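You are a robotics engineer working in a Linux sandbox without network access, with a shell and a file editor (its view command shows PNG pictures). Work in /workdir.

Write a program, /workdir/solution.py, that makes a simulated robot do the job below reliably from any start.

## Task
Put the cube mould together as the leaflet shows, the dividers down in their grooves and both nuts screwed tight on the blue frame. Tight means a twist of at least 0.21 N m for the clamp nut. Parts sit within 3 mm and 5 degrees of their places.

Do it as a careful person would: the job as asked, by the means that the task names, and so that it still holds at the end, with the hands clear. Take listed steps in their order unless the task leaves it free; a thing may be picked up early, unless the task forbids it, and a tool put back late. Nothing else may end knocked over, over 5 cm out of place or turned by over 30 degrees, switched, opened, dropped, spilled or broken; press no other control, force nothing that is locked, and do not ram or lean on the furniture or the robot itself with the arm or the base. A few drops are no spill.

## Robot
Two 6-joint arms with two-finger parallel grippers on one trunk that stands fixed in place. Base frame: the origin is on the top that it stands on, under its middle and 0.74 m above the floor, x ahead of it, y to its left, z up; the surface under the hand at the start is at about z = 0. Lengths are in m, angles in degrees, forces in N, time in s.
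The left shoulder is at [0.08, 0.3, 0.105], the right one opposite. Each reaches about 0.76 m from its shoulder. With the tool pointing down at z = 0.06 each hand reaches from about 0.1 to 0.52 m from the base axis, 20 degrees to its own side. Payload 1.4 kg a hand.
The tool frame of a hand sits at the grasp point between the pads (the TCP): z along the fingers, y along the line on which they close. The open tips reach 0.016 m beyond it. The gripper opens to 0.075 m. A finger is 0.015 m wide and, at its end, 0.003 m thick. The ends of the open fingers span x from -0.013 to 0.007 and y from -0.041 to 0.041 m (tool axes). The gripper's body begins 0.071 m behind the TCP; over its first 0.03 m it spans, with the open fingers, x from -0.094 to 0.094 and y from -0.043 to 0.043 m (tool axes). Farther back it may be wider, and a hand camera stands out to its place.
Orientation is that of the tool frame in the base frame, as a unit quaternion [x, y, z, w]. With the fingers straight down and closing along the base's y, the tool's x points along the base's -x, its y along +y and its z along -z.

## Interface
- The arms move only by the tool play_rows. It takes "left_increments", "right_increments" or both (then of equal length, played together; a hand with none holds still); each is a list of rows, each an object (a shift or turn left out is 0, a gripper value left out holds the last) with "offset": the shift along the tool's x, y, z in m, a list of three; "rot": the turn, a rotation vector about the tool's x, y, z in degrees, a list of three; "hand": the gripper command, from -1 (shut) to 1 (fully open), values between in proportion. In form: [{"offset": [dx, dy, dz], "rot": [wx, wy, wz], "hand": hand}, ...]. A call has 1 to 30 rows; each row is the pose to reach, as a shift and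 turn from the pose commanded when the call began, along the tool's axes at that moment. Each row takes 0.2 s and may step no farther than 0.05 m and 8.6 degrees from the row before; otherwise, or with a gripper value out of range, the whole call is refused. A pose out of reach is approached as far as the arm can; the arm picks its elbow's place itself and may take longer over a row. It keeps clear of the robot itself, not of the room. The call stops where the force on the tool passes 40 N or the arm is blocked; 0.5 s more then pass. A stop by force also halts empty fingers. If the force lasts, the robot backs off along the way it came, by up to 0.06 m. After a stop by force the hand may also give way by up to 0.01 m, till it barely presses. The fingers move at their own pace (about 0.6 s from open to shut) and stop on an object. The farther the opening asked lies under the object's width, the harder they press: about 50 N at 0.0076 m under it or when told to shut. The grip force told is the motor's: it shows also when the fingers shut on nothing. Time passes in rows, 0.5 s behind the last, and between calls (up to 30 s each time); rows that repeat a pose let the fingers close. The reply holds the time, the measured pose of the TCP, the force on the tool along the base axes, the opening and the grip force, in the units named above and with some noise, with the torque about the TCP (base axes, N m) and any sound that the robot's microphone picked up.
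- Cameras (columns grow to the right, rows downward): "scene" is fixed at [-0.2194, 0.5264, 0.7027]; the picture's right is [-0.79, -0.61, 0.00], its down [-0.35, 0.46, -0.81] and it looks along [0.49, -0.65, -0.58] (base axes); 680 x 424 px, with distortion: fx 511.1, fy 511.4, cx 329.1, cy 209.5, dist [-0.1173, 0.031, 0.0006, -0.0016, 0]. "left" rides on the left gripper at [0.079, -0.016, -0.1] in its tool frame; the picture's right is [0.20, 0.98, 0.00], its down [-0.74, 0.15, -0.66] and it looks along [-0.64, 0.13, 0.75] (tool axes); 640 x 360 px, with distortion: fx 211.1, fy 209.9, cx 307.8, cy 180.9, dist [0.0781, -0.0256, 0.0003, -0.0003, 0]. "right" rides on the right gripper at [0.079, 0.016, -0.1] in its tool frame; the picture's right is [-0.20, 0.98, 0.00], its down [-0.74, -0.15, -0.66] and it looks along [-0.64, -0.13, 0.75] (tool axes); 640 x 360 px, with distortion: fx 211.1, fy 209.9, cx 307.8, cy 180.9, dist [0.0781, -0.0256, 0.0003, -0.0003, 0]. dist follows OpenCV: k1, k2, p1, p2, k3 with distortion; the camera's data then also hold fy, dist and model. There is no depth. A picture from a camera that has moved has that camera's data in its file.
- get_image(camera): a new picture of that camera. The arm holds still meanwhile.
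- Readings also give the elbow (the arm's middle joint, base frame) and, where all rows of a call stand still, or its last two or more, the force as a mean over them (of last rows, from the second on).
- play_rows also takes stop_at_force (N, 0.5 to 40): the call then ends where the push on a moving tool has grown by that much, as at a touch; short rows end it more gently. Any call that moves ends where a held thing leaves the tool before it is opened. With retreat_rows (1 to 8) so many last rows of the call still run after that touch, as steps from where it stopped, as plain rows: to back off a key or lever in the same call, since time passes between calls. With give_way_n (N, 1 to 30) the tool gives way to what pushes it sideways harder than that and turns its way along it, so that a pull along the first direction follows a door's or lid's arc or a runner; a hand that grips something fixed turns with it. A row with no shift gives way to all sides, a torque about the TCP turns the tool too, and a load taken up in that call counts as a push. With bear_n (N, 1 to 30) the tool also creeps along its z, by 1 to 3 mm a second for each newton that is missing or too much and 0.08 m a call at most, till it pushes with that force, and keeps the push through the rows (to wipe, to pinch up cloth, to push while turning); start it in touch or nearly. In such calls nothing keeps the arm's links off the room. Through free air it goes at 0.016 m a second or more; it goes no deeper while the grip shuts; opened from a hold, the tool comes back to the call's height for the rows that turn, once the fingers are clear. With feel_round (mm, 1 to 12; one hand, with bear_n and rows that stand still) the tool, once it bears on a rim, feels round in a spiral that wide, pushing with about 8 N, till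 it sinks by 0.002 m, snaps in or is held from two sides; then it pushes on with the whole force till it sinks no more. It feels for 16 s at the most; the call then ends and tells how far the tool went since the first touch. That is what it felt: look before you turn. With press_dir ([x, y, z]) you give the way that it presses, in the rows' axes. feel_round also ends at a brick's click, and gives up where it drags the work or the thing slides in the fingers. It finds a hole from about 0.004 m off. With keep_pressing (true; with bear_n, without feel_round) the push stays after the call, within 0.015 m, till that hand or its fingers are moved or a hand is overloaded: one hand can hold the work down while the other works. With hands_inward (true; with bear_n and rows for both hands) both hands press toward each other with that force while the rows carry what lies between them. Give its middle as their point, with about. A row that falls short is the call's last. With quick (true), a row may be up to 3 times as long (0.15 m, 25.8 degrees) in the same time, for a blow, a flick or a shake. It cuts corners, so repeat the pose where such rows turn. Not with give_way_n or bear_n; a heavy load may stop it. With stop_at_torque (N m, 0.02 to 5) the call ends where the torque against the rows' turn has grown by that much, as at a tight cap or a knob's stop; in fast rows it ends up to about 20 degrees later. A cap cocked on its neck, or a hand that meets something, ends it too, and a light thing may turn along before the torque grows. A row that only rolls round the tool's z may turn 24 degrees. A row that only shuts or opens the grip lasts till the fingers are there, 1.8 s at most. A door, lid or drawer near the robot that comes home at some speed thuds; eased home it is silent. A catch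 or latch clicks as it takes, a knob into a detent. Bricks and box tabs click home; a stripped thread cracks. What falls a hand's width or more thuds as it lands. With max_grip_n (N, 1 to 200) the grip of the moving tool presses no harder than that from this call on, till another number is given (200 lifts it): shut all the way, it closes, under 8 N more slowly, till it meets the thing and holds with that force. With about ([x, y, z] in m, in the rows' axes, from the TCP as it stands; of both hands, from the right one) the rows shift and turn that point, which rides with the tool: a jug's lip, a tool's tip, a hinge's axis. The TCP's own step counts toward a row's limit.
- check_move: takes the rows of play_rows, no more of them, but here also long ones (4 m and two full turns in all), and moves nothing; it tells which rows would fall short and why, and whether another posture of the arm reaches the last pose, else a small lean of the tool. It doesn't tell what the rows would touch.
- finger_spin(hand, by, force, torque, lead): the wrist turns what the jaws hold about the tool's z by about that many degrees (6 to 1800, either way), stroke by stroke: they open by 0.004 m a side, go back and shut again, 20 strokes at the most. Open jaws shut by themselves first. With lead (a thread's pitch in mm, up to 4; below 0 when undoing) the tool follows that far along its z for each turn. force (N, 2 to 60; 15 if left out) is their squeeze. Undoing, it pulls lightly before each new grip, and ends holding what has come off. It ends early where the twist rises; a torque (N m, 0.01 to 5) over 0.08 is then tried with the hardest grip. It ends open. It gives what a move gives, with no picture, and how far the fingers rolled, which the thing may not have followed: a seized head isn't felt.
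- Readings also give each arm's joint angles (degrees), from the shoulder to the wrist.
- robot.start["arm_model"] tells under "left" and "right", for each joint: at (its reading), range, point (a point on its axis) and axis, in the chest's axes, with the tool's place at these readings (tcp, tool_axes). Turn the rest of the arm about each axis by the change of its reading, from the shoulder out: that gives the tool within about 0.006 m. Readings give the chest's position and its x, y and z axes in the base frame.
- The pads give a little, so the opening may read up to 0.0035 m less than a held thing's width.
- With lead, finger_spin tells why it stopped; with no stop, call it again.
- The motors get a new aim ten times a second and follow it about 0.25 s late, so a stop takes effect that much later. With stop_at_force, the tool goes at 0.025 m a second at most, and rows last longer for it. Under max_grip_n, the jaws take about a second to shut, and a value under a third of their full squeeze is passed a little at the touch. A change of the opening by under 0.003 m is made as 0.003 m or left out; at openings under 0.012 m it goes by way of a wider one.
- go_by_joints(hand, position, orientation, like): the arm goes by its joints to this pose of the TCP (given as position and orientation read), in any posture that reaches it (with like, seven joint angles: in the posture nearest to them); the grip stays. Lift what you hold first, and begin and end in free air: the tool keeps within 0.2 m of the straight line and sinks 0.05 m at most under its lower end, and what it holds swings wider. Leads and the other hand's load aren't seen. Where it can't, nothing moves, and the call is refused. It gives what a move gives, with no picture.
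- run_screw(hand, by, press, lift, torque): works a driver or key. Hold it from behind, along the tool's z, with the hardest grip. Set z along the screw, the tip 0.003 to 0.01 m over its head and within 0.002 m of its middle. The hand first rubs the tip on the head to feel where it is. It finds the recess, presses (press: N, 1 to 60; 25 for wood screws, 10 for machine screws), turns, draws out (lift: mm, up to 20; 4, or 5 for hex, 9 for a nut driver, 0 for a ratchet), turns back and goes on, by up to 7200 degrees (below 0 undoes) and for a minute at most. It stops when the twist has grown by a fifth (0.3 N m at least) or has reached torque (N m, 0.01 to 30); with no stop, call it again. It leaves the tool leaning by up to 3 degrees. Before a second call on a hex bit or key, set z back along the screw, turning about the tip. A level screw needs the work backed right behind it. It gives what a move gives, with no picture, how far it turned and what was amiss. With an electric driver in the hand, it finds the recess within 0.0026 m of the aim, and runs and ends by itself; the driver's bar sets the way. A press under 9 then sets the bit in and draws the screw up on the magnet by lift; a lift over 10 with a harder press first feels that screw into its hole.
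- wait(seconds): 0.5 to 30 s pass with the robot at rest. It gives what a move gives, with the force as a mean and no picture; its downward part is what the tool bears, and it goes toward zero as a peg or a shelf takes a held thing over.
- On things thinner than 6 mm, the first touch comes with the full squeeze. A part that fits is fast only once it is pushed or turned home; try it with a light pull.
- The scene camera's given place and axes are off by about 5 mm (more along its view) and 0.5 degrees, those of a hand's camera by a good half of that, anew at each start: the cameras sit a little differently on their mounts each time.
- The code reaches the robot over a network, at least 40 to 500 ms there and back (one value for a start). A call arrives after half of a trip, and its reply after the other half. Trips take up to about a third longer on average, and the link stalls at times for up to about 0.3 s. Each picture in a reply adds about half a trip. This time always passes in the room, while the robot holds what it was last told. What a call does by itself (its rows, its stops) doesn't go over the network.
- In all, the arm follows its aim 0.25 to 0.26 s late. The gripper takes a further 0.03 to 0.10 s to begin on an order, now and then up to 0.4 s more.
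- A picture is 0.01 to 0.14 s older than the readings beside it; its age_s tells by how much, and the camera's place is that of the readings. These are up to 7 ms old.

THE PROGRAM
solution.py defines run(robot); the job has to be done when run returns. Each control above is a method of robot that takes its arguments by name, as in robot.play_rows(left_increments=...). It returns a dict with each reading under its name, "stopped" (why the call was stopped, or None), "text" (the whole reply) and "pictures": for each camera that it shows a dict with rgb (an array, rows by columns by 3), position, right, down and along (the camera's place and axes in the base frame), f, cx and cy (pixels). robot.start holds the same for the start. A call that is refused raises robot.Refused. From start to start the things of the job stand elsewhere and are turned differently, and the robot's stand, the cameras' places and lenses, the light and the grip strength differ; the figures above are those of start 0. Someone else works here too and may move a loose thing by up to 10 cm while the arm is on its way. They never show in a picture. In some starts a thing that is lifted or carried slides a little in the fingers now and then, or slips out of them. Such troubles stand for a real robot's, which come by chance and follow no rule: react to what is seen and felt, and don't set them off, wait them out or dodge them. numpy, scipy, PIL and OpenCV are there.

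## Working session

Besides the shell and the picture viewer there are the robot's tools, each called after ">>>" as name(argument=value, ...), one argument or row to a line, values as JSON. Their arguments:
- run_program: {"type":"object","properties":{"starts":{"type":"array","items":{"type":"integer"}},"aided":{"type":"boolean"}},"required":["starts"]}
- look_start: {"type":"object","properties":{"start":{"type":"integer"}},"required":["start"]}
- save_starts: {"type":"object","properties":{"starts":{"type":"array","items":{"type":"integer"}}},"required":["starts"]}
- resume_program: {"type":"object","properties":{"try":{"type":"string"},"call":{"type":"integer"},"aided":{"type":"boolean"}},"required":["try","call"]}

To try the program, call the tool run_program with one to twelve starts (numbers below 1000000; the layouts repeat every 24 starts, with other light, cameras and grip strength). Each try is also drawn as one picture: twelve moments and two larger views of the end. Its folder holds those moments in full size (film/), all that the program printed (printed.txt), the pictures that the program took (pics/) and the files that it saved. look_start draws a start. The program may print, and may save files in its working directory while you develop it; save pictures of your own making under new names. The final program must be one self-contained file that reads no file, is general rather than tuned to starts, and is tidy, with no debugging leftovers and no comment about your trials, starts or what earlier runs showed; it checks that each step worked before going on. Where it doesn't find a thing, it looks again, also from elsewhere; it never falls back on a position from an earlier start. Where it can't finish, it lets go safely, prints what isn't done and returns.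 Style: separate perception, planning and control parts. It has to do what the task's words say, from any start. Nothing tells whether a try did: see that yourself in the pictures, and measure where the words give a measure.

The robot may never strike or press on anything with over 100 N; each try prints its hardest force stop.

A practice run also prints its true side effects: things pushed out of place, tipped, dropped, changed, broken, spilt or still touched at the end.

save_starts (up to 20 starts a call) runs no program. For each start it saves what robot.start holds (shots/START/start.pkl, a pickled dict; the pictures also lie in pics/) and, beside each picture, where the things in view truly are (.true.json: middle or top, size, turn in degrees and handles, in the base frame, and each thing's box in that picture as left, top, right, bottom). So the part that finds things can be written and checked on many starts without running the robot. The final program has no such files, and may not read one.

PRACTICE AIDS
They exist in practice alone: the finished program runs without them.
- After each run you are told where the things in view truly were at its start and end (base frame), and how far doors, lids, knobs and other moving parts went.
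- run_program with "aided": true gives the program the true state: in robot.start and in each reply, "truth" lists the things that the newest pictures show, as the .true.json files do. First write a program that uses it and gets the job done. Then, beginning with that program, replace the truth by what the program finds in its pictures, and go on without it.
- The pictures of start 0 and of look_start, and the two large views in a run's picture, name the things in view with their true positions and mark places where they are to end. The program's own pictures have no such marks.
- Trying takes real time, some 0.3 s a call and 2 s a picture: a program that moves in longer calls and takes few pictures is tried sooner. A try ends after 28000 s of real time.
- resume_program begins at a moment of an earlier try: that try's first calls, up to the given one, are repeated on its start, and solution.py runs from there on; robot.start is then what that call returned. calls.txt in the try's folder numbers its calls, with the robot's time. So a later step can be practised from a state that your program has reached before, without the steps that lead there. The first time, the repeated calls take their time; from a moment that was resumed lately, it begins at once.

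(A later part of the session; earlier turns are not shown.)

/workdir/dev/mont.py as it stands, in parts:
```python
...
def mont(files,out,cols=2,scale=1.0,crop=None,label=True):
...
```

```bash
cd /workdir; cat src/b_models.py
```

```text
# ======================================================================================
# Models: the arm
# ======================================================================================

SIDES = ("left", "right")
FOOT = {"left": np.array([0.06, 0.3, 0.0]), "right": np.array([0.06, -0.3, 0.0])}
JOINT_AXES = (Z, Y, Y, Y, X, Z)
JOINT_STEPS = np.array([(0, 0, 0), (0.02, 0, 0.105), (0, 0, 0.264), (0.245, 0, 0.06), (0, 0, -0.074), (0, 0, 0)])
JOINT_LOW = np.array([-148, -88, -88, -178, -88, -118]) * DEG
JOINT_HIGH = np.array([148, 118, 85, -2, 88, 118]) * DEG
WRIST_TO_TOOL = pose(DOWN, (-0.044, 0.0, -0.1663))
FULL_GAP = 0.075
TIP = 0.016


def camera_mount(sign):
    axes = [[0.2029 * sign, -0.7384, -0.6431], [0.9792, 0.153 * sign, 0.1332 * sign], [0.0, -0.6568, 0.754]]
    return pose(Rotation.from_matrix(axes).as_matrix(), (0.0786, -0.0163 * sign, -0.0996))


MOUNT = {"left": camera_mount(1), "right": camera_mount(-1)}


def arm_frames(side, joints):
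    """The frames of the six joints and, last, of the tool."""
    frames = [pose(None, FOOT[side])]
    for axis, step, angle in zip(JOINT_AXES, JOINT_STEPS, joints):
        frames.append(frames[-1] @ pose(turn(axis * angle), step))
    return frames[1:] + [frames[-1] @ WRIST_TO_TOOL]


def arm_joints(side, tool):
    """The elbow-up joint angles that give this tool pose, or None if it is too far."""
    wrist = tool @ inverse(WRIST_TO_TOOL)
    x, y, z = wrist[:3, 3] - FOOT[side]
    swing = np.arctan2(y, x)
    axes = turn(-Z * swing) @ wrist[:3, :3]
    pitch = np.arctan2(axes[0, 2], axes[2, 2])
    out = np.hypot(x, y) - JOINT_STEPS[1, 0] - JOINT_STEPS[4, 2] * np.sin(pitch)
    up = z - JOINT_STEPS[1, 2] - JOINT_STEPS[4, 2] * np.cos(pitch)
    upper, fore = np.linalg.norm(JOINT_STEPS[2:4], axis=1)
    cosine = (out ** 2 + up ** 2 - upper ** 2 - fore ** 2) / (2 * upper * fore)
    if abs(cosine) > 1:
        return None
    bend = np.arccos(cosine)
    shoulder = np.arctan2(out, up) - np.arctan2(fore * np.sin(bend), upper + fore * cosine)
    elbow = bend - np.arctan2(JOINT_STEPS[3, 0], JOINT_STEPS[3, 2])
    return np.array([swing, shoulder, elbow, pitch - shoulder - elbow,
                     np.arcsin(np.clip(-axes[1, 2], -1, 1)), np.arctan2(axes[1, 0], axes[1, 1])])


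def joint_room(joints):
    """How far the joints are from the nearest end of their range."""
    return -np.pi if joints is None else min((joints - JOINT_LOW).min(), (JOINT_HIGH - joints).min())


def finger_slices(*slices):
    """Corners of a finger from its cross sections: height, rear edge and thickness in mm."""
    return np.array([(x, y, z) for z, rear, thick in slices for x in (rear, 7) for y in (0, thick)]) * MM


FINGER = Solids([finger_slices((16, -6, 2.7), (1, -18.5, 5.5), (-11, -29, 7.7)),
                 finger_slices((-11, -29, 7.7), (-52, -68, 25.5)),
                 finger_slices((-52, -68, 25.5), (-70, -94, 25.5))])
PALM = Solids([prism(rectangle(0.102, 0.096, -0.043), -0.1, -0.064)])


def finger_poses(gap):
    """Where the two fingers are in the tool frame; the second one is a mirror image."""
    return [pose(np.diag([1.0, sign, 1.0]), (0, sign * gap / 2, 0)) for sign in (1, -1)]


# ======================================================================================
# Models: the things
# ======================================================================================

# Mixes of red, green and blue, each counted against the table's wood, in which a thing stands out.
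TINTS = {"dark": (-0.75, -0.45, 0.2), "steel": (-0.9, -0.3, 1.2), "blue": (-0.8, 0.0, 0.6),
         "brass": (0.9, 0.5, -1.4), "light": (0.7, 0.5, 0.0), "black": (-0.35, -0.4, -0.3)}
TINT_NAMES = list(TINTS)
OUTLINE, CREASE, ALWAYS = range(3)


def rim(outline, height, facing, tint, mode=OUTLINE, step=3 * MM):
    """Samples along the rim of a level face that faces up (1) or down (-1).

    A row holds the point, the rim's direction, the normals of the face and of the flank, the tint and
    the mode. An OUTLINE counts only where it borders the background, a CREASE wherever the face shows.
    """
    rows = []
    for start, end in zip(outline, np.roll(outline, -1, axis=0)):
        along = unit(end - start)
        count = max(1, round(np.linalg.norm(end - start) / step))
        for share in (np.arange(count) + 0.5) / count:
            rows.append([*(start + share * (end - start)), height, *along, 0, 0, 0, facing,
                         along[1], -along[0], 0, TINT_NAMES.index(tint), mode])
    return np.array(rows)


def uprights(outline, bottom, top, tint, step=3 * MM):
    """Samples along the upright edges of a prism, in the form of rim()."""
    along = unit(np.roll(outline, -1, axis=0) - outline)
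    normals = np.c_[along[:, 1], -along[:, 0], np.zeros(len(along))]
    return np.array([[*corner, z, *Z, *before, *after, TINT_NAMES.index(tint), OUTLINE]
                     for corner, before, after in zip(outline, np.roll(normals, 1, axis=0), normals)
                     for z in np.arange(bottom + step / 2, top, step)])


def silhouette(outline, bottom, top, tint, step=3 * MM):
    return np.vstack([rim(outline, top, 1, tint, step=step), rim(outline, bottom, -1, tint, step=step),
                      uprights(outline, bottom, top, tint, step)])


class Shape:
    """What is known of a kind of thing: its convex bodies and the edges that show in pictures."""

    def __init__(self, name, bodies, edges):
        self.name = name
        self.solids = Solids(bodies)
        self.edges = np.vstack(edges)


PLATE, WALL_HEIGHT, FRAME_HEIGHT, NUT_HEIGHT = 0.010, 0.050, 0.012, 0.016
STUD_X, STUD_TOP, STUD_RADIUS = 0.120, 0.094, 0.004
PIN_X, PIN_Y, PIN_TOP = 0.107, 0.033, 0.026
WALL_WIDTH, WALL_END, LUG_END, LUG_HEIGHT = 0.016, 0.093, 0.115, 0.008
GROOVES, GROOVE_WIDTH, GROOVE_DEPTH = (-0.084, -0.028, 0.028, 0.084), 0.0072, 0.004
DIVIDER_THICK, DIVIDER_WIDTH = 0.006, 0.057
SLOTS, SLOT_FLOOR = (-0.066, -0.022, 0.022, 0.066), 0.010
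WINDOW_LENGTH, WINDOW_WIDTH, FRAME_WIDTH = 0.162, 0.050, 0.082
NUT_RADIUS = 0.0143


def base_shape():
    plate = rectangle(0.274, 0.116)
    studs = [prism(circle(STUD_RADIUS, x, corners=8), PLATE, STUD_TOP) for x in (-STUD_X, STUD_X)]
    pins = [prism(rectangle(0.006, 0.006, x, y), PLATE, PIN_TOP) for x in (-PIN_X, PIN_X) for y in (-PIN_Y, PIN_Y)]
    return Shape("base", [prism(plate, 0, PLATE)] + studs + pins, [silhouette(plate, 0, PLATE, "dark", 4 * MM)])


def wall_shape():
    """The grooves are on the wall's -y side."""
    half, floor = WALL_WIDTH / 2, WALL_WIDTH / 2 - GROOVE_DEPTH
    top = [(-WALL_END, -half), (WALL_END, -half), (WALL_END, half)]
    for x in GROOVES[::-1]:
        right, left = x + GROOVE_WIDTH / 2, x - GROOVE_WIDTH / 2
        top += [(right, half), (right, floor), (left, floor), (left, half)]
    top = -np.array(top + [(-WALL_END, half)])
    lugs = rectangle(2 * LUG_END, WALL_WIDTH)
    lug_rim = rim(lugs, LUG_HEIGHT, 1, "steel", CREASE)
    holes = [rim(circle(0.0036, x, corners=8)[::-1], LUG_HEIGHT, 1, "steel", CREASE) for x in (-PIN_X, PIN_X)]
    return Shape("wall", [prism(rectangle(2 * WALL_END, WALL_WIDTH), 0, WALL_HEIGHT), prism(lugs, 0, LUG_HEIGHT)],
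                 [rim(top, WALL_HEIGHT, 1, "steel", CREASE, 2 * MM), lug_rim[np.abs(lug_rim[:, 0]) > WALL_END]] + holes)


def divider_shape():
    outline = rectangle(DIVIDER_THICK, DIVIDER_WIDTH)
    return Shape("divider", [prism(outline, 0, WALL_HEIGHT)], [silhouette(outline, 0, WALL_HEIGHT, "brass", 2 * MM)])


def frame_shape(tip_width=0.032, shoulder=0.100):
    end = np.array([(shoulder, -FRAME_WIDTH / 2), (0.136, -tip_width / 2), (0.136, tip_width / 2),
                    (shoulder, FRAME_WIDTH / 2)])
    end_body = np.vstack([end, [(WINDOW_LENGTH / 2, y) for y in (FRAME_WIDTH / 2, -FRAME_WIDTH / 2)]])
    rails = [rectangle(WINDOW_LENGTH + 0.002, (FRAME_WIDTH - WINDOW_WIDTH) / 2, 0, sign * (FRAME_WIDTH + WINDOW_WIDTH) / 4)
             for sign in (1, -1)]
    window = rectangle(WINDOW_LENGTH, WINDOW_WIDTH)[::-1]
    return Shape("frame", [prism(outline, 0, FRAME_HEIGHT) for outline in rails + [end_body, -end_body]],
                 [silhouette(np.vstack([end, -end]), 0, FRAME_HEIGHT, "blue"), silhouette(window, 0, FRAME_HEIGHT, "blue")])


def nut_shape():
    return Shape("nut", [prism(circle(NUT_RADIUS, corners=12), 0, NUT_HEIGHT)],
                 [silhouette(circle(NUT_RADIUS, corners=36), 0, NUT_HEIGHT, "black")])


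def holder_shape():
    plate = rectangle(0.180, 0.076)
    ribs = [prism(rectangle(0.018, 0.066, x), SLOT_FLOOR, 0.022) for x in SLOTS]
    return Shape("holder", [prism(plate, 0, SLOT_FLOOR)] + ribs, [silhouette(plate, 0, SLOT_FLOOR, "dark", 4 * MM)])


def fingers_shape(gap):
    """Both fingers in the tool frame, with their outer front edges and inner rear edges."""
    lines = [(Y, [(6.45, 3.4, 12), (6.4, 5.45, 1), (6.4, 7.45, -10.5), (6.4, 14.7, -28), (6.3, 22.3, -46)]),
             (-Y, [(-5.85, 0.1, 15), (-9.25, 0.05, 11), (-18.4, 0.15, 1), (-33.9, 1.25, -16), (-51.2, 2.45, -35)])]
    edges = [[*apply(finger, start + share * (end - start)), *finger[:3, :3] @ unit(end - start), 0, 0, 0,
              *finger[:3, :3] @ outward, TINT_NAMES.index("black"), ALWAYS]
             for finger in finger_poses(gap) for outward, line in lines
             for start, end in itertools.pairwise(np.array(line) * MM) for share in np.arange(0.1, 1, 0.2)]
    return Shape("fingers", [apply(finger, body) for finger in finger_poses(gap) for body in FINGER.bodies], edges)


BASE, WALL, DIVIDER = base_shape(), wall_shape(), divider_shape()
FRAME, NUT, HOLDER = frame_shape(), nut_shape(), holder_shape()
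```

```bash
cd /workdir; cat src/c_perception.py
```

```text
# ======================================================================================
# Perception: pictures
# ======================================================================================

def wood_colour(rgb):
    """The colour of the lit table top in a picture, or None if too little of it shows."""
    pixels = rgb[::4, ::4].reshape(-1, 3).astype(float) + 1
    green, blue = pixels[:, 1] / pixels[:, 0], pixels[:, 2] / pixels[:, 0]
    warm = (green > 0.68) & (green < 0.97) & (blue > 0.38) & (blue < 0.8) & (blue < 0.86 * green) & (pixels[:, 0] > 60)
    if warm.mean() < 0.04:
        return None
    pixels = pixels[warm]
    return np.median(pixels[pixels[:, 0] >= np.percentile(pixels[:, 0], 40)], axis=0)


class View:
    """One picture with its lens; the colours are counted against the wood of the table."""

    def __init__(self, camera, picture, wood, gap):
        self.camera, self.gap = camera, gap
        self.told = pose(np.array([picture["right"], picture["down"], picture["along"]]).T, picture["position"])
        self.told[:3, :3] = Rotation.from_matrix(self.told[:3, :3]).as_matrix()
        self.focal = np.array([picture["f"], picture.get("fy", picture["f"])])
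        self.centre = np.array([picture["cx"], picture["cy"]])
        self.lens = np.array(picture.get("dist", np.zeros(5)), float)
        self.colours = (picture["rgb"] / wood).astype(np.float32)
        self.size = np.array(self.colours.shape[1::-1])
        self.widest = 1.15 * np.sum((self.size / 2 / self.focal) ** 2)
        self.tints = {}

    def tint(self, name):
        if name not in self.tints:
            self.tints[name] = cv2.GaussianBlur(self.colours @ np.float32(TINTS[name]), (0, 0), 0.6)
        return self.tints[name]

    def project(self, points):
        """Pixels of points given in the camera's frame; far outside the picture if they are not in view."""
        depth = np.maximum(points[:, 2], 1e-3)
        x, y = points[:, 0] / depth, points[:, 1] / depth
        square = x * x + y * y
        capped = np.minimum(square, self.widest)
        k1, k2, p1, p2, k3 = self.lens
        gain = 1 + capped * (k1 + capped * (k2 + capped * k3))
        x, y = (x * gain + 2 * p1 * x * y + p2 * (capped + 2 * x * x),
                y * gain + 2 * p2 * x * y + p1 * (capped + 2 * y * y))
        pixels = np.c_[x, y] * self.focal + self.centre
        pixels[(points[:, 2] < 0.01) | (square > self.widest)] = -1e4
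        return pixels

    def contains(self, pixels, border=3):
        return ((pixels > border) & (pixels < self.size - 1 - border)).all(1)

    def find_edges(self, tint, pixels, normals, reach):
        """Where within reach along each normal the tint falls off most steeply, and by how much."""
        steps = np.arange(-reach.max() - 1, reach.max() + 1.25, 0.5)
        line = pixels[:, None] + normals[:, None] * steps[:, None]
        across = normals[:, None, ::-1] * (0.8, -0.8)
        profile = sum(cv2.remap(self.tint(tint), (line + side * across).astype(np.float32), None, cv2.INTER_CUBIC,
                                borderMode=cv2.BORDER_REPLICATE) for side in (-1, 0, 1)) / 3
        fall = profile[:, :-2] - profile[:, 2:]
        before, here, after, steps = fall[:, :-2], fall[:, 1:-1], fall[:, 2:], steps[2:-2]
        nearness = 1 - 0.6 * (steps / reach[:, None]) ** 2
        merit = np.where((here >= before) & (here >= after) & (nearness >= 0.4), here * nearness, 0)
        best = np.arange(len(pixels)), merit.argmax(1)
        bend = np.minimum(before[best] - 2 * here[best] + after[best], -1e-6)
        offsets = steps[best[1]] + np.clip(0.25 * (before[best] - after[best]) / bend, -0.5, 0.5)
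        return offsets, np.where(merit[best] > 0, here[best], 0)


# ======================================================================================
# Perception: the estimate of the arms' errors and of the things' poses
# ======================================================================================

def spread(shift, angle):
    """Standard deviations of a pose from millimetres and degrees, each one number or three."""
    return np.r_[np.broadcast_to(shift, 3) * MM, np.broadcast_to(angle, 3) * DEG]


def resting(shift, angle):
    return spread((shift, shift, 0.15), (0.05, 0.05, angle))


ARM_ERRORS = {"foot": spread(5, (1, 1, 0.5)), "zero": np.array([1.5, 1.5, 1.5, 3, 3, 3]) * DEG,
              "play": np.array([0.2, 0.15, 0.15, 0.25, 0.25, 0.25]) * DEG, "mount": spread(2.5, 0.35)}
EDGE_NOISE = 0.3
EDGE_STRENGTH = 0.035


class Thing:
    """A thing whose pose is kept relative to what carries it: the table (None), a hand or another thing."""

    def __init__(self, shape):
        self.shape = shape
        self.parent, self.local, self.pivot = None, np.eye(4), np.zeros(3)


class Match:
    """The edges of one thing as found in one picture."""

    def __init__(self, thing, edges, normals, found, strength):
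        self.thing, self.edges, self.normals, self.found, self.strength = thing, edges, normals, found, strength
        self.misses = np.full(len(edges), np.inf)

    @property
    def agreeing(self):
        return (np.abs(self.misses) < 0.8) & (self.strength > EDGE_STRENGTH)

    @property
    def share(self):
        return self.agreeing.mean() if len(self.edges) else 0.0


class World:
    """A Kalman filter over named blocks of errors: of the arms, the cameras and the things."""

    def __init__(self):
        self.slots, self.error, self.covariance = {}, np.zeros(0), np.zeros((0, 0))
        self.things, self.joints, self.gaps, self.wood = [], {}, {}, {}
        self.reset("scene", spread((5, 5, 9), 0.5))
        for side, (name, sigma) in itertools.product(SIDES, ARM_ERRORS.items()):
            self.reset((side, name), sigma)
        for camera in SIDES + ("scene",):
            self.reset((camera, "fringe"), np.full(len(TINTS), 0.25))

    def reset(self, block, sigma):
        if block not in self.slots:
            self.slots[block] = np.arange(len(sigma)) + len(self.error)
            self.error = np.pad(self.error, (0, len(sigma)))
            self.covariance = np.pad(self.covariance, (0, len(sigma)))
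        self.fade(block, 0.0, sigma)

    def fade(self, block, keep, sigma):
        """Keeps that share of what is known of a block and adds new uncertainty."""
        slots = self.slots[block]
        self.error[slots] *= keep
        self.covariance[slots] *= np.reshape(keep, (-1, 1))
        self.covariance[:, slots] *= keep
        self.covariance[slots, slots] += sigma ** 2

    def loosen(self, block, sigma):
        self.fade(block, 1.0, sigma)

    def value(self, block):
        return self.error[self.slots[block]]

    def snapshot(self):
        return (dict(self.slots), self.error.copy(), self.covariance.copy(),
                [(thing, thing.parent, thing.local, thing.pivot) for thing in self.things])

    def restore(self, snapshot):
        self.slots, self.error, self.covariance = dict(snapshot[0]), snapshot[1].copy(), snapshot[2].copy()
        self.things = [thing for thing, *_ in snapshot[3]]
        for thing, *state in snapshot[3]:
            thing.parent, thing.local, thing.pivot = state

    def put(self, thing, parent, local, sigma):
        """Notes anew where a thing is, relative to its parent."""
        thing.parent, thing.local = parent, local
        thing.pivot = np.zeros(3) if parent in SIDES else apply(local, thing.shape.solids.centre * (1, 1, 0))
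        self.reset(thing, sigma)
        if thing not in self.things:
            self.things.append(thing)
        return thing

    def forget(self, thing):
        self.things.remove(thing)
        kept = np.setdiff1d(np.arange(len(self.error)), self.slots.pop(thing))
        self.error, self.covariance = self.error[kept], self.covariance[np.ix_(kept, kept)]
        self.slots = {block: np.searchsorted(kept, slots) for block, slots in self.slots.items()}

    def note_joints(self, side, joints):
        """The play of a joint is forgotten as the joint moves on."""
        travel = np.abs(joints - self.joints.get(side, joints))
        keep = np.exp(-np.minimum(travel / (4 * DEG), 0.25) - np.linalg.norm(travel) / (40 * DEG))
        self.fade((side, "play"), keep, ARM_ERRORS["play"] * np.sqrt(1 - keep ** 2))
        self.joints[side] = joints

    def view(self, camera, picture):
        wood = wood_colour(picture["rgb"])
        self.wood[camera] = self.wood.get(camera, np.array([180.0, 150.0, 105.0])) if wood is None else wood
        view = View(camera, picture, self.wood[camera], self.gaps.get(camera))
        if camera in SIDES:
            view.joints = arm_joints(camera, view.told @ inverse(MOUNT[camera]))
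            self.note_joints(camera, view.joints)
        return view

    def true_frames(self, side, joints):
        """Where the arm's joints and tool really are when the motors read these angles."""
        foot = nudge(self.value((side, "foot")), FOOT[side])
        angles = joints + self.value((side, "zero")) + self.value((side, "play"))
        return [foot @ frame for frame in arm_frames(side, angles)]

    def joints_for(self, side, tool):
        """The motor angles that really bring the tool to this pose, or None."""
        angles = arm_joints(side, inverse(nudge(self.value((side, "foot")), FOOT[side])) @ tool)
        return None if angles is None else angles - self.value((side, "zero")) - self.value((side, "play"))

    def pose(self, item):
        """The pose of a tool (by its side) or a thing."""
        return self.locate(item)[0]

    def local_pose(self, thing):
        return nudge(self.value(thing), thing.pivot) @ thing.local

    def locate(self, item):
        """The pose of a tool or a thing, and its twist per unit of each error."""
        if item is None:
            return np.eye(4), np.zeros((6, len(self.error)))
        if item in SIDES:
            slope = np.zeros((6, len(self.error)))
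            *frames, tool = self.true_frames(item, self.joints[item])
            axes = np.array([frame[:3, :3] @ axis for frame, axis in zip(frames, JOINT_AXES)])
            screws = np.c_[np.cross([frame[:3, 3] for frame in frames], axes), axes].T
            slope[:, self.slots[item, "zero"]] = slope[:, self.slots[item, "play"]] = screws
            slope[:, self.slots[item, "foot"]] = twists(np.eye(3), FOOT[item])
            return tool, slope
        parent, slope = self.locate(item.parent)
        slope[:, self.slots[item]] = twists(parent[:3, :3], apply(parent, item.pivot + self.value(item)[:3]))
        return parent @ self.local_pose(item), slope

    def locate_camera(self, view):
        if view.camera in SIDES:
            tool, slope = self.locate(view.camera)
            block, told = (view.camera, "mount"), tool @ MOUNT[view.camera]
        else:
            block, told, slope = "scene", view.told, np.zeros((6, len(self.error)))
        camera = told @ nudge(self.value(block))
        slope[:, self.slots[block]] = twists(camera[:3, :3], camera[:3, 3])
        return camera, slope

    def hidden(self, view, eye, points, ignored=()):
        """Which points are hidden from the eye by the camera's own hand or by a known thing."""
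        blockers = [(thing.shape.solids, self.pose(thing), 1.2 * MM) for thing in self.things if thing not in ignored]
        if view.camera in SIDES:
            tool = eye @ inverse(MOUNT[view.camera] @ nudge(self.value((view.camera, "mount"))))
            blockers += [(PALM, tool, 3 * MM)] + [(FINGER, tool @ finger, 1.8 * MM) for finger in finger_poses(view.gap)]
        hidden = np.zeros(len(points), bool)
        sights = unit(points - eye[:3, 3])
        for solids, frame, margin in blockers:
            towards = apply(frame, solids.centre) - eye[:3, 3]
            near = (np.linalg.norm(np.cross(sights, towards), axis=1) < solids.radius + 2 * margin) & ~hidden
            if near.any():
                local = inverse(frame)
                hidden[near] = solids.hide(apply(local, points[near]), apply(local, eye[:3, 3]), margin)
        return hidden

    def visible_edges(self, view, thing):
        """The edge samples of a thing that should show in the picture, thinned to the picture's grain."""
        camera, frame = self.locate_camera(view)[0], self.pose(thing)
        edges, eye = thing.shape.edges, apply(inverse(frame), camera[:3, 3])
        sight = unit(eye - edges[:, :3])
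        face, flank = (sight * edges[:, 6:9]).sum(1), (sight * edges[:, 9:12]).sum(1)
        edges = edges[np.choose(edges[:, 13].astype(int), [face * flank < 0, face > 0.12, True])]
        pixels = view.project(apply(inverse(camera) @ frame, edges[:, :3]))
        _, first = np.unique((pixels // 2) @ (1, 4096) + edges[:, 12] / 8, return_index=True)
        edges = edges[first[view.contains(pixels[first])]]
        if thing.shape.name == "fingers":
            return edges
        edges = edges[~thing.shape.solids.hide(edges[:, :3], eye, -0.4 * MM)]
        return edges[~self.hidden(view, camera, apply(frame, edges[:, :3]), [thing])]

    def linearise(self, view, thing, edges, normals=None):
        """Expected pixels of edge samples, their outward normals, and how they move with the errors."""
        (camera, camera_slope), (frame, thing_slope) = self.locate_camera(view), self.locate(thing)
        relative = inverse(camera) @ frame
        points = apply(relative, edges[:, :3])
        pixels = view.project(points)
        rates = np.stack([view.project(points + axis * 1e-5) - pixels for axis in np.eye(3)], axis=2) / 1e-5
        if normals is None:
            def seen(directions):
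                return np.einsum("nij,nj->ni", rates, directions @ relative[:3, :3].T)
            normals = unit(seen(edges[:, 3:6]))[:, ::-1] * (1, -1)
            outward = edges[:, 9:12] + edges[:, 6:9] * (edges[:, 13:14] == OUTLINE)
            normals *= np.where((seen(outward) * normals).sum(1) < 0, -1, 1)[:, None]
        pull = np.einsum("ni,nij->nj", normals, rates) @ camera[:3, :3].T
        slope = np.c_[pull, np.cross(apply(frame, edges[:, :3]), pull)] @ (thing_slope - camera_slope)
        fringe = self.slots[view.camera, "fringe"][edges[:, 12].astype(int)]
        slope[np.arange(len(edges)), fringe] = 1
        return pixels + normals * self.error[fringe, None], normals, slope

    def observe_fingers(self, view):
        """Finds out how the camera sits on its hand from the open fingers in its picture."""
        fingers = self.put(Thing(fingers_shape(view.gap)), view.camera, np.eye(4), spread(0.15, 0.1))
        match, = self.observe(view, [fingers])
        self.forget(fingers)
        return match

    def match(self, view, thing, limit):
        edges = self.visible_edges(view, thing)
        pixels, normals, slope = self.linearise(view, thing, edges)
        reach = np.clip(3 * np.sqrt(((slope @ self.covariance) * slope).sum(1)) + 1, 2, limit)
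        offsets, strength = np.zeros((2, len(edges)))
        for tint in np.unique(edges[:, 12]).astype(int):
            chosen = edges[:, 12] == tint
            offsets[chosen], strength[chosen] = view.find_edges(TINT_NAMES[tint], pixels[chosen], normals[chosen],
                                                                reach[chosen])
        return Match(thing, edges, normals, pixels + normals * offsets[:, None], strength)

    def observe(self, view, things, limits=(12, 7, 4, 2.5, 2)):
        """Fits the things' edges to a picture, from coarse to fine, and updates the whole estimate."""
        prior, information = self.error.copy(), np.linalg.inv(self.covariance)
        for limit in limits:
            matches = [self.match(view, thing, limit) for thing in things]
            for tolerance in (limit / 2, limit / 4, max(limit / 8, 0.4)):
                normal, gradient = information.copy(), information @ (prior - self.error)
                for match in matches:
                    pixels, _, slope = self.linearise(view, match.thing, match.edges, match.normals)
                    match.misses = ((match.found - pixels) * match.normals).sum(1)
                    weights = np.clip(match.strength / EDGE_STRENGTH - 0.7, 0, 2) / 2
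                    weights *= (1 + (match.misses / tolerance / 1.5) ** 2) ** -2
                    weights /= (1 + weights.sum() / 80) * max(EDGE_NOISE, limit / 10) ** 2
                    normal += slope.T @ (slope * weights[:, None])
                    gradient += slope.T @ (match.misses * weights)
                self.error = self.error + np.linalg.solve(normal, gradient)
        self.covariance = np.linalg.inv(normal)
        self.covariance = (self.covariance + self.covariance.T) / 2
        return matches
```

```bash
cd /workdir; cat dev/S.py dev/build.py dev/arm0.py dev/mont.py
```

```text
import sys,pickle,time,json,glob,os
sys.path.insert(0,'/workdir/dev')
from build import source
open('/tmp/S_src.py','w').write(source())
exec(compile(source(),'/tmp/S_src.py','exec'))
from mont import mont
np.set_printoptions(precision=4,suppress=True,linewidth=170)
def pics(run,tag=None,side=None):
    return [e for e in pickle.load(open(f'/workdir/runs/{run}/log.pkl','rb')) if e[0]=='pic' and (tag is None or e[2]==tag) and (side is None or e[1]==side)]
def lab(im,t):
    im=im.copy();cv2.putText(im,str(t),(3,14),0,0.5,(0,0,255),1);return im
def draw(view,matches,k=2,crop=None,w=None):
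    im=(np.clip(view.colours*(190,158,108)/255,0,1)**0.8*255).astype(np.uint8)[:,:,::-1]
    im=cv2.resize(im,None,fx=k,fy=k,interpolation=cv2.INTER_CUBIC);allp=[]
    for m in matches:
        if not len(m.edges): continue
        px=m.found-m.normals*np.where(np.isfinite(m.misses),m.misses,0)[:,None]
        for p,ok in zip(px,m.agreeing):
            if np.abs(p).max()<2000: cv2.circle(im,(int(((p[0]+.5)*k-.5)*16),int(((p[1]+.5)*k-.5)*16)),10,(0,255,0) if ok else (0,0,255),-1,cv2.LINE_AA,4)
        allp.append(px)
    if crop is not None:
        if len(crop)==2:
            c=np.median(allp[0],0) if allp else view.size/2
            x0=int(np.clip(c[0]-crop[0]/2,0,view.size[0]-crop[0]));y0=int(np.clip(c[1]-crop[1]/2,0,view.size[1]-crop[1]));crop=(x0,y0,x0+crop[0],y0+crop[1])
        im=im[int(crop[1]*k):int(crop[3]*k),int(crop[0]*k):int(crop[2]*k)]
    return im
KINDS={'mould base':'BASE','grooved wall':'WALL','mould divider':'DIVIDER','filling frame':'FRAME','clamp nut':'NUT','divider holder':'HOLDER','leaflet':'LEAFLET'}
def truth_things(w,truth,sig=(1,0.5)):
    out={}
    for t in truth:
        sh=globals().get(KINDS[t['name']])
        if sh is None: continue
        th=w.put(Thing(sh),None,flat_pose(t['centre'][0],t['centre'][1],t['yaw']*DEG,t['foot_top_z'][0]),resting(*sig))
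        out.setdefault(sh.name,[]).append(th)
    return out
import glob,sys
def source(upto=None):
    fs=sorted(glob.glob('/workdir/src/*.py'))
    if upto: fs=[f for f in fs if f.split('/')[-1][0]<=upto]
    return ''.join(open(f).read() for f in fs)
MOUNT={'left':pose(np.array([[0.2028,-0.7386,-0.6429],[0.9792,0.1528,0.1333],[0,-0.6566,0.7542]]),(0.0787,-0.0163,-0.0997)),
       'right':pose(np.array([[-0.2028,-0.7386,-0.6429],[0.9792,-0.1528,-0.1333],[0,-0.6566,0.7542]]),(0.0787,0.0163,-0.0997))}
LOG=[]
class Arm:
    def __init__(s,robot,side):
        s.r=robot;s.side=side;s.last=robot.start;s.cmd=toolpose(s.last,side);s.verbose=False
    def meas(s): return toolpose(s.last,s.side)
    def play(s,Ts,hand=None,**kw):
        while Ts:
            part,Ts=Ts[:30],Ts[30:]
            rows=[]
            for T in part:
                d=inv(s.cmd)@T
                rows.append(dict(offset=d[:3,3].tolist(),rot=(rv(d[:3,:3])/D).tolist()))
                if hand is not None: rows[-1]['hand']=hand
            s.last=s.r.play_rows(**{s.side+'_increments':rows},**kw)
            s.cmd=part[-1]
            s.note()
            if s.last['stopped'] or 'out of reach' in s.last['text']:
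                print('STOP',s.last['stopped'],[l for l in s.last['text'].split('\n') if 'reach' in l]); s.cmd=s.meas(); break
        return s.last
    def note(s):
        LOG.append(('move',s.side,s.cmd.copy(),{k:v for k,v in s.last.items() if k not in('pictures',)}))
        if s.verbose:
            m=s.meas()
            print(s.side,'t',s.last['clock'],'cmd',s.cmd[:3,3],'err',((m-s.cmd)[:3,3]*1000).round(1),(rv(m[:3,:3]@s.cmd[:3,:3].T)/D).round(2),'F',s.last[s.side+'_ft_force'],s.last[s.side+'_moment'],'gap',s.last[s.side+'_finger_gap'],s.last[s.side+'_finger_force'])
    def joint(s,T,hold=1,**kw):
        q0=ik(s.side,s.cmd);q1=ik(s.side,T)
        n=1
        while True:
            Ts=[fk(s.side,q0+(q1-q0)*k/n) for k in range(n+1)]
            if all(np.linalg.norm(a[:3,3]-b[:3,3])<0.04 and np.linalg.norm(rv(a[:3,:3].T@b[:3,:3]))<8*D for a,b in zip(Ts,Ts[1:])): break
            n+=1
        return s.play(Ts[1:]+[T]*hold,**kw)
    def line(s,T,step=0.03,hold=1,**kw):
        d=T[:3,3]-s.cmd[:3,3];w=rv(T[:3,:3]@s.cmd[:3,:3].T)
        n=int(max(1,np.ceil(np.linalg.norm(d)/step),np.ceil(np.linalg.norm(w)/(8*D))))
        return s.play([pose(ex(w*k/n)@s.cmd[:3,:3],s.cmd[:3,3]+d*k/n) for k in list(range(1,n+1))+[n]*hold],**kw)
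    def pic(s,tag=''):
        rep=s.r.get_image(camera=s.side)
        LOG.append(('pic',s.side,tag,rep['pictures'][s.side],rep.get('truth'),s.cmd.copy(),{k:v for k,v in s.last.items() if k not in('pictures','truth')}))
        return rep
def dump(): pickle.dump(LOG,open('log.pkl','wb'))
def views(side,target,n,dist,zmin,rng,xmax=0.43,tilt=35,roll=110):
    out=[]
    while len(out)<n:
        az=np.arctan2(target[1]-SH[side],target[0]-0.06)
        R=rot(2,az)@rot(1,-rng.uniform(-5,tilt)*D)@rot(0,rng.uniform(-25,25)*D)@rot(2,rng.uniform(-roll,roll)*D)@DOWN
        ray=MOUNT[side][:3,:3]@np.array([rng.uniform(-.25,.25),rng.uniform(-.45,-.3),1]);ray/=np.linalg.norm(ray)
        p=np.array(target)-R@(MOUNT[side][:3,3]+ray*rng.uniform(*dist))
        T=pose(R,p)
        cam=(T@MOUNT[side])[:3,3]
        if p[2]>zmin and cam[2]>zmin+0.02 and max(p[0],cam[0])<xmax and min(p[0],cam[0])>0.15 and margin(ik(side,T))>3*D: out.append(T)
    out.sort(key=lambda T:ik(side,T)[5])
    return out
import sys,cv2,numpy as np
def mont(files,out,cols=2,scale=1.0,crop=None,label=True):
    ims=[]
    for f in files:
        im=cv2.imread(f) if isinstance(f,str) else f
        if crop: im=im[crop[1]:crop[3],crop[0]:crop[2]]
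        if scale!=1: im=cv2.resize(im,None,fx=scale,fy=scale,interpolation=cv2.INTER_CUBIC if scale>1 else cv2.INTER_AREA)
        im=im.copy()
        if isinstance(f,str) and label: cv2.putText(im,f.split('/')[-1][:-4],(3,14),0,0.45,(0,0,255),1)
        ims.append(im)
    h=max(i.shape[0] for i in ims);w=max(i.shape[1] for i in ims)
    ims=[cv2.copyMakeBorder(i,0,h-i.shape[0],0,w-i.shape[1],0) for i in ims]
    while len(ims)%cols: ims.append(np.zeros_like(ims[0]))
    cv2.imwrite(out,np.vstack([np.hstack(ims[i:i+cols]) for i in range(0,len(ims),cols)]))
if __name__=='__main__':
    mont(sys.argv[4:],sys.argv[1],int(sys.argv[2]),float(sys.argv[3]))
```

View /workdir/start0/pics/000_scene.png

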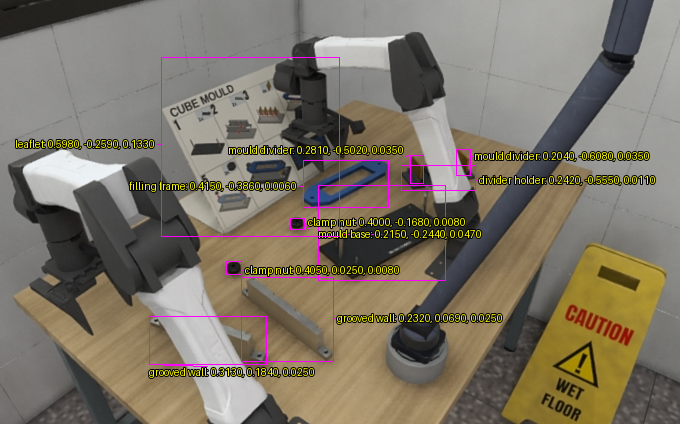

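```bash
cd /workdir; python3 - <<'E'
import sys
sys.path.insert(0,'dev')
from S import *
mont([f'shots/{i}/pics/000_scene.png' for i in range(12)],'pics/m.png',3,0.9)
mont([f'shots/{i}/pics/000_scene.png' for i in range(12,24)],'pics/m2.png',3,0.9)
d=pickle.load(open('shots/0/start.pkl','rb'));print(d.keys())
print(json.dumps(json.load(open(glob.glob('shots/0/pics/*scene.true.json')[0])))[:3000])
E
```

```text
dict_keys(['stopped', 'text', 'clock', 'left_position', 'left_orientation', 'left_ft_force', 'left_moment', 'left_finger_gap', 'left_finger_force', 'left_joint angles', 'left_elbow', 'right_position', 'right_orientation', 'right_ft_force', 'right_moment', 'right_finger_gap', 'right_finger_force', 'right_joint angles', 'right_elbow', 'chest position', 'chest axes', 'pictures', 'arm_model'])
{"time_s": 0.0, "things": [{"name": "mould base", "centre": [0.215, -0.244, 0.047], "size": [0.274, 0.116, 0.094], "yaw": -106.0, "tilt": 0, "foot_top_z": [0.0, 0.094], "box": [318, 185, 445, 280]}, {"name": "grooved wall", "centre": [0.313, 0.184, 0.025], "size": [0.23, 0.016, 0.05], "yaw": 15.0, "tilt": 0, "foot_top_z": [0.0, 0.05], "box": [149, 316, 266, 364]}, {"name": "grooved wall", "centre": [0.232, 0.069, 0.025], "size": [0.23, 0.016, 0.05], "yaw": -7.0, "tilt": 0, "foot_top_z": [0.0, 0.05], "box": [241, 277, 333, 361]}, {"name": "mould divider", "centre": [0.281, -0.502, 0.035], "size": [0.006, 0.057, 0.05], "yaw": -126.0, "tilt": 0, "foot_top_z": [0.01, 0.06], "box": [410, 155, 423, 183]}, {"name": "mould divider", "centre": [0.255, -0.537, 0.035], "size": [0.006, 0.057, 0.05], "yaw": -126.0, "tilt": 0, "foot_top_z": [0.01, 0.06]}, {"name": "mould divider", "centre": [0.204, -0.608, 0.035], "size": [0.006, 0.057, 0.05], "yaw": -126.0, "tilt": 0, "foot_top_z": [0.01, 0.06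], "box": [456, 149, 470, 175]}, {"name": "filling frame", "centre": [0.415, -0.386, 0.006], "size": [0.272, 0.082, 0.012], "yaw": -100.0, "tilt": 0, "foot_top_z": [0.0, 0.012], "box": [303, 160, 388, 207]}, {"name": "clamp nut", "centre": [0.405, 0.025, 0.008], "size": [0.029, 0.029, 0.016], "yaw": -39.0, "tilt": 0, "foot_top_z": [0.0, 0.016], "box": [226, 261, 241, 274]}, {"name": "clamp nut", "centre": [0.4, -0.168, 0.008], "size": [0.029, 0.029, 0.016], "yaw": 137.0, "tilt": 0, "foot_top_z": [0.0, 0.016], "box": [290, 218, 304, 229]}, {"name": "leaflet", "centre": [0.598, -0.259, 0.133], "size": [0.42, 0.193, 0.265], "yaw": -91.0, "tilt": 0, "foot_top_z": [0.0, 0.265], "box": [161, 57, 339, 236]}, {"name": "divider holder", "centre": [0.242, -0.555, 0.011], "size": [0.18, 0.076, 0.022], "yaw": -126.0, "tilt": 0, "foot_top_z": [0.0, 0.022], "box": [401, 165, 475, 190]}]}
```

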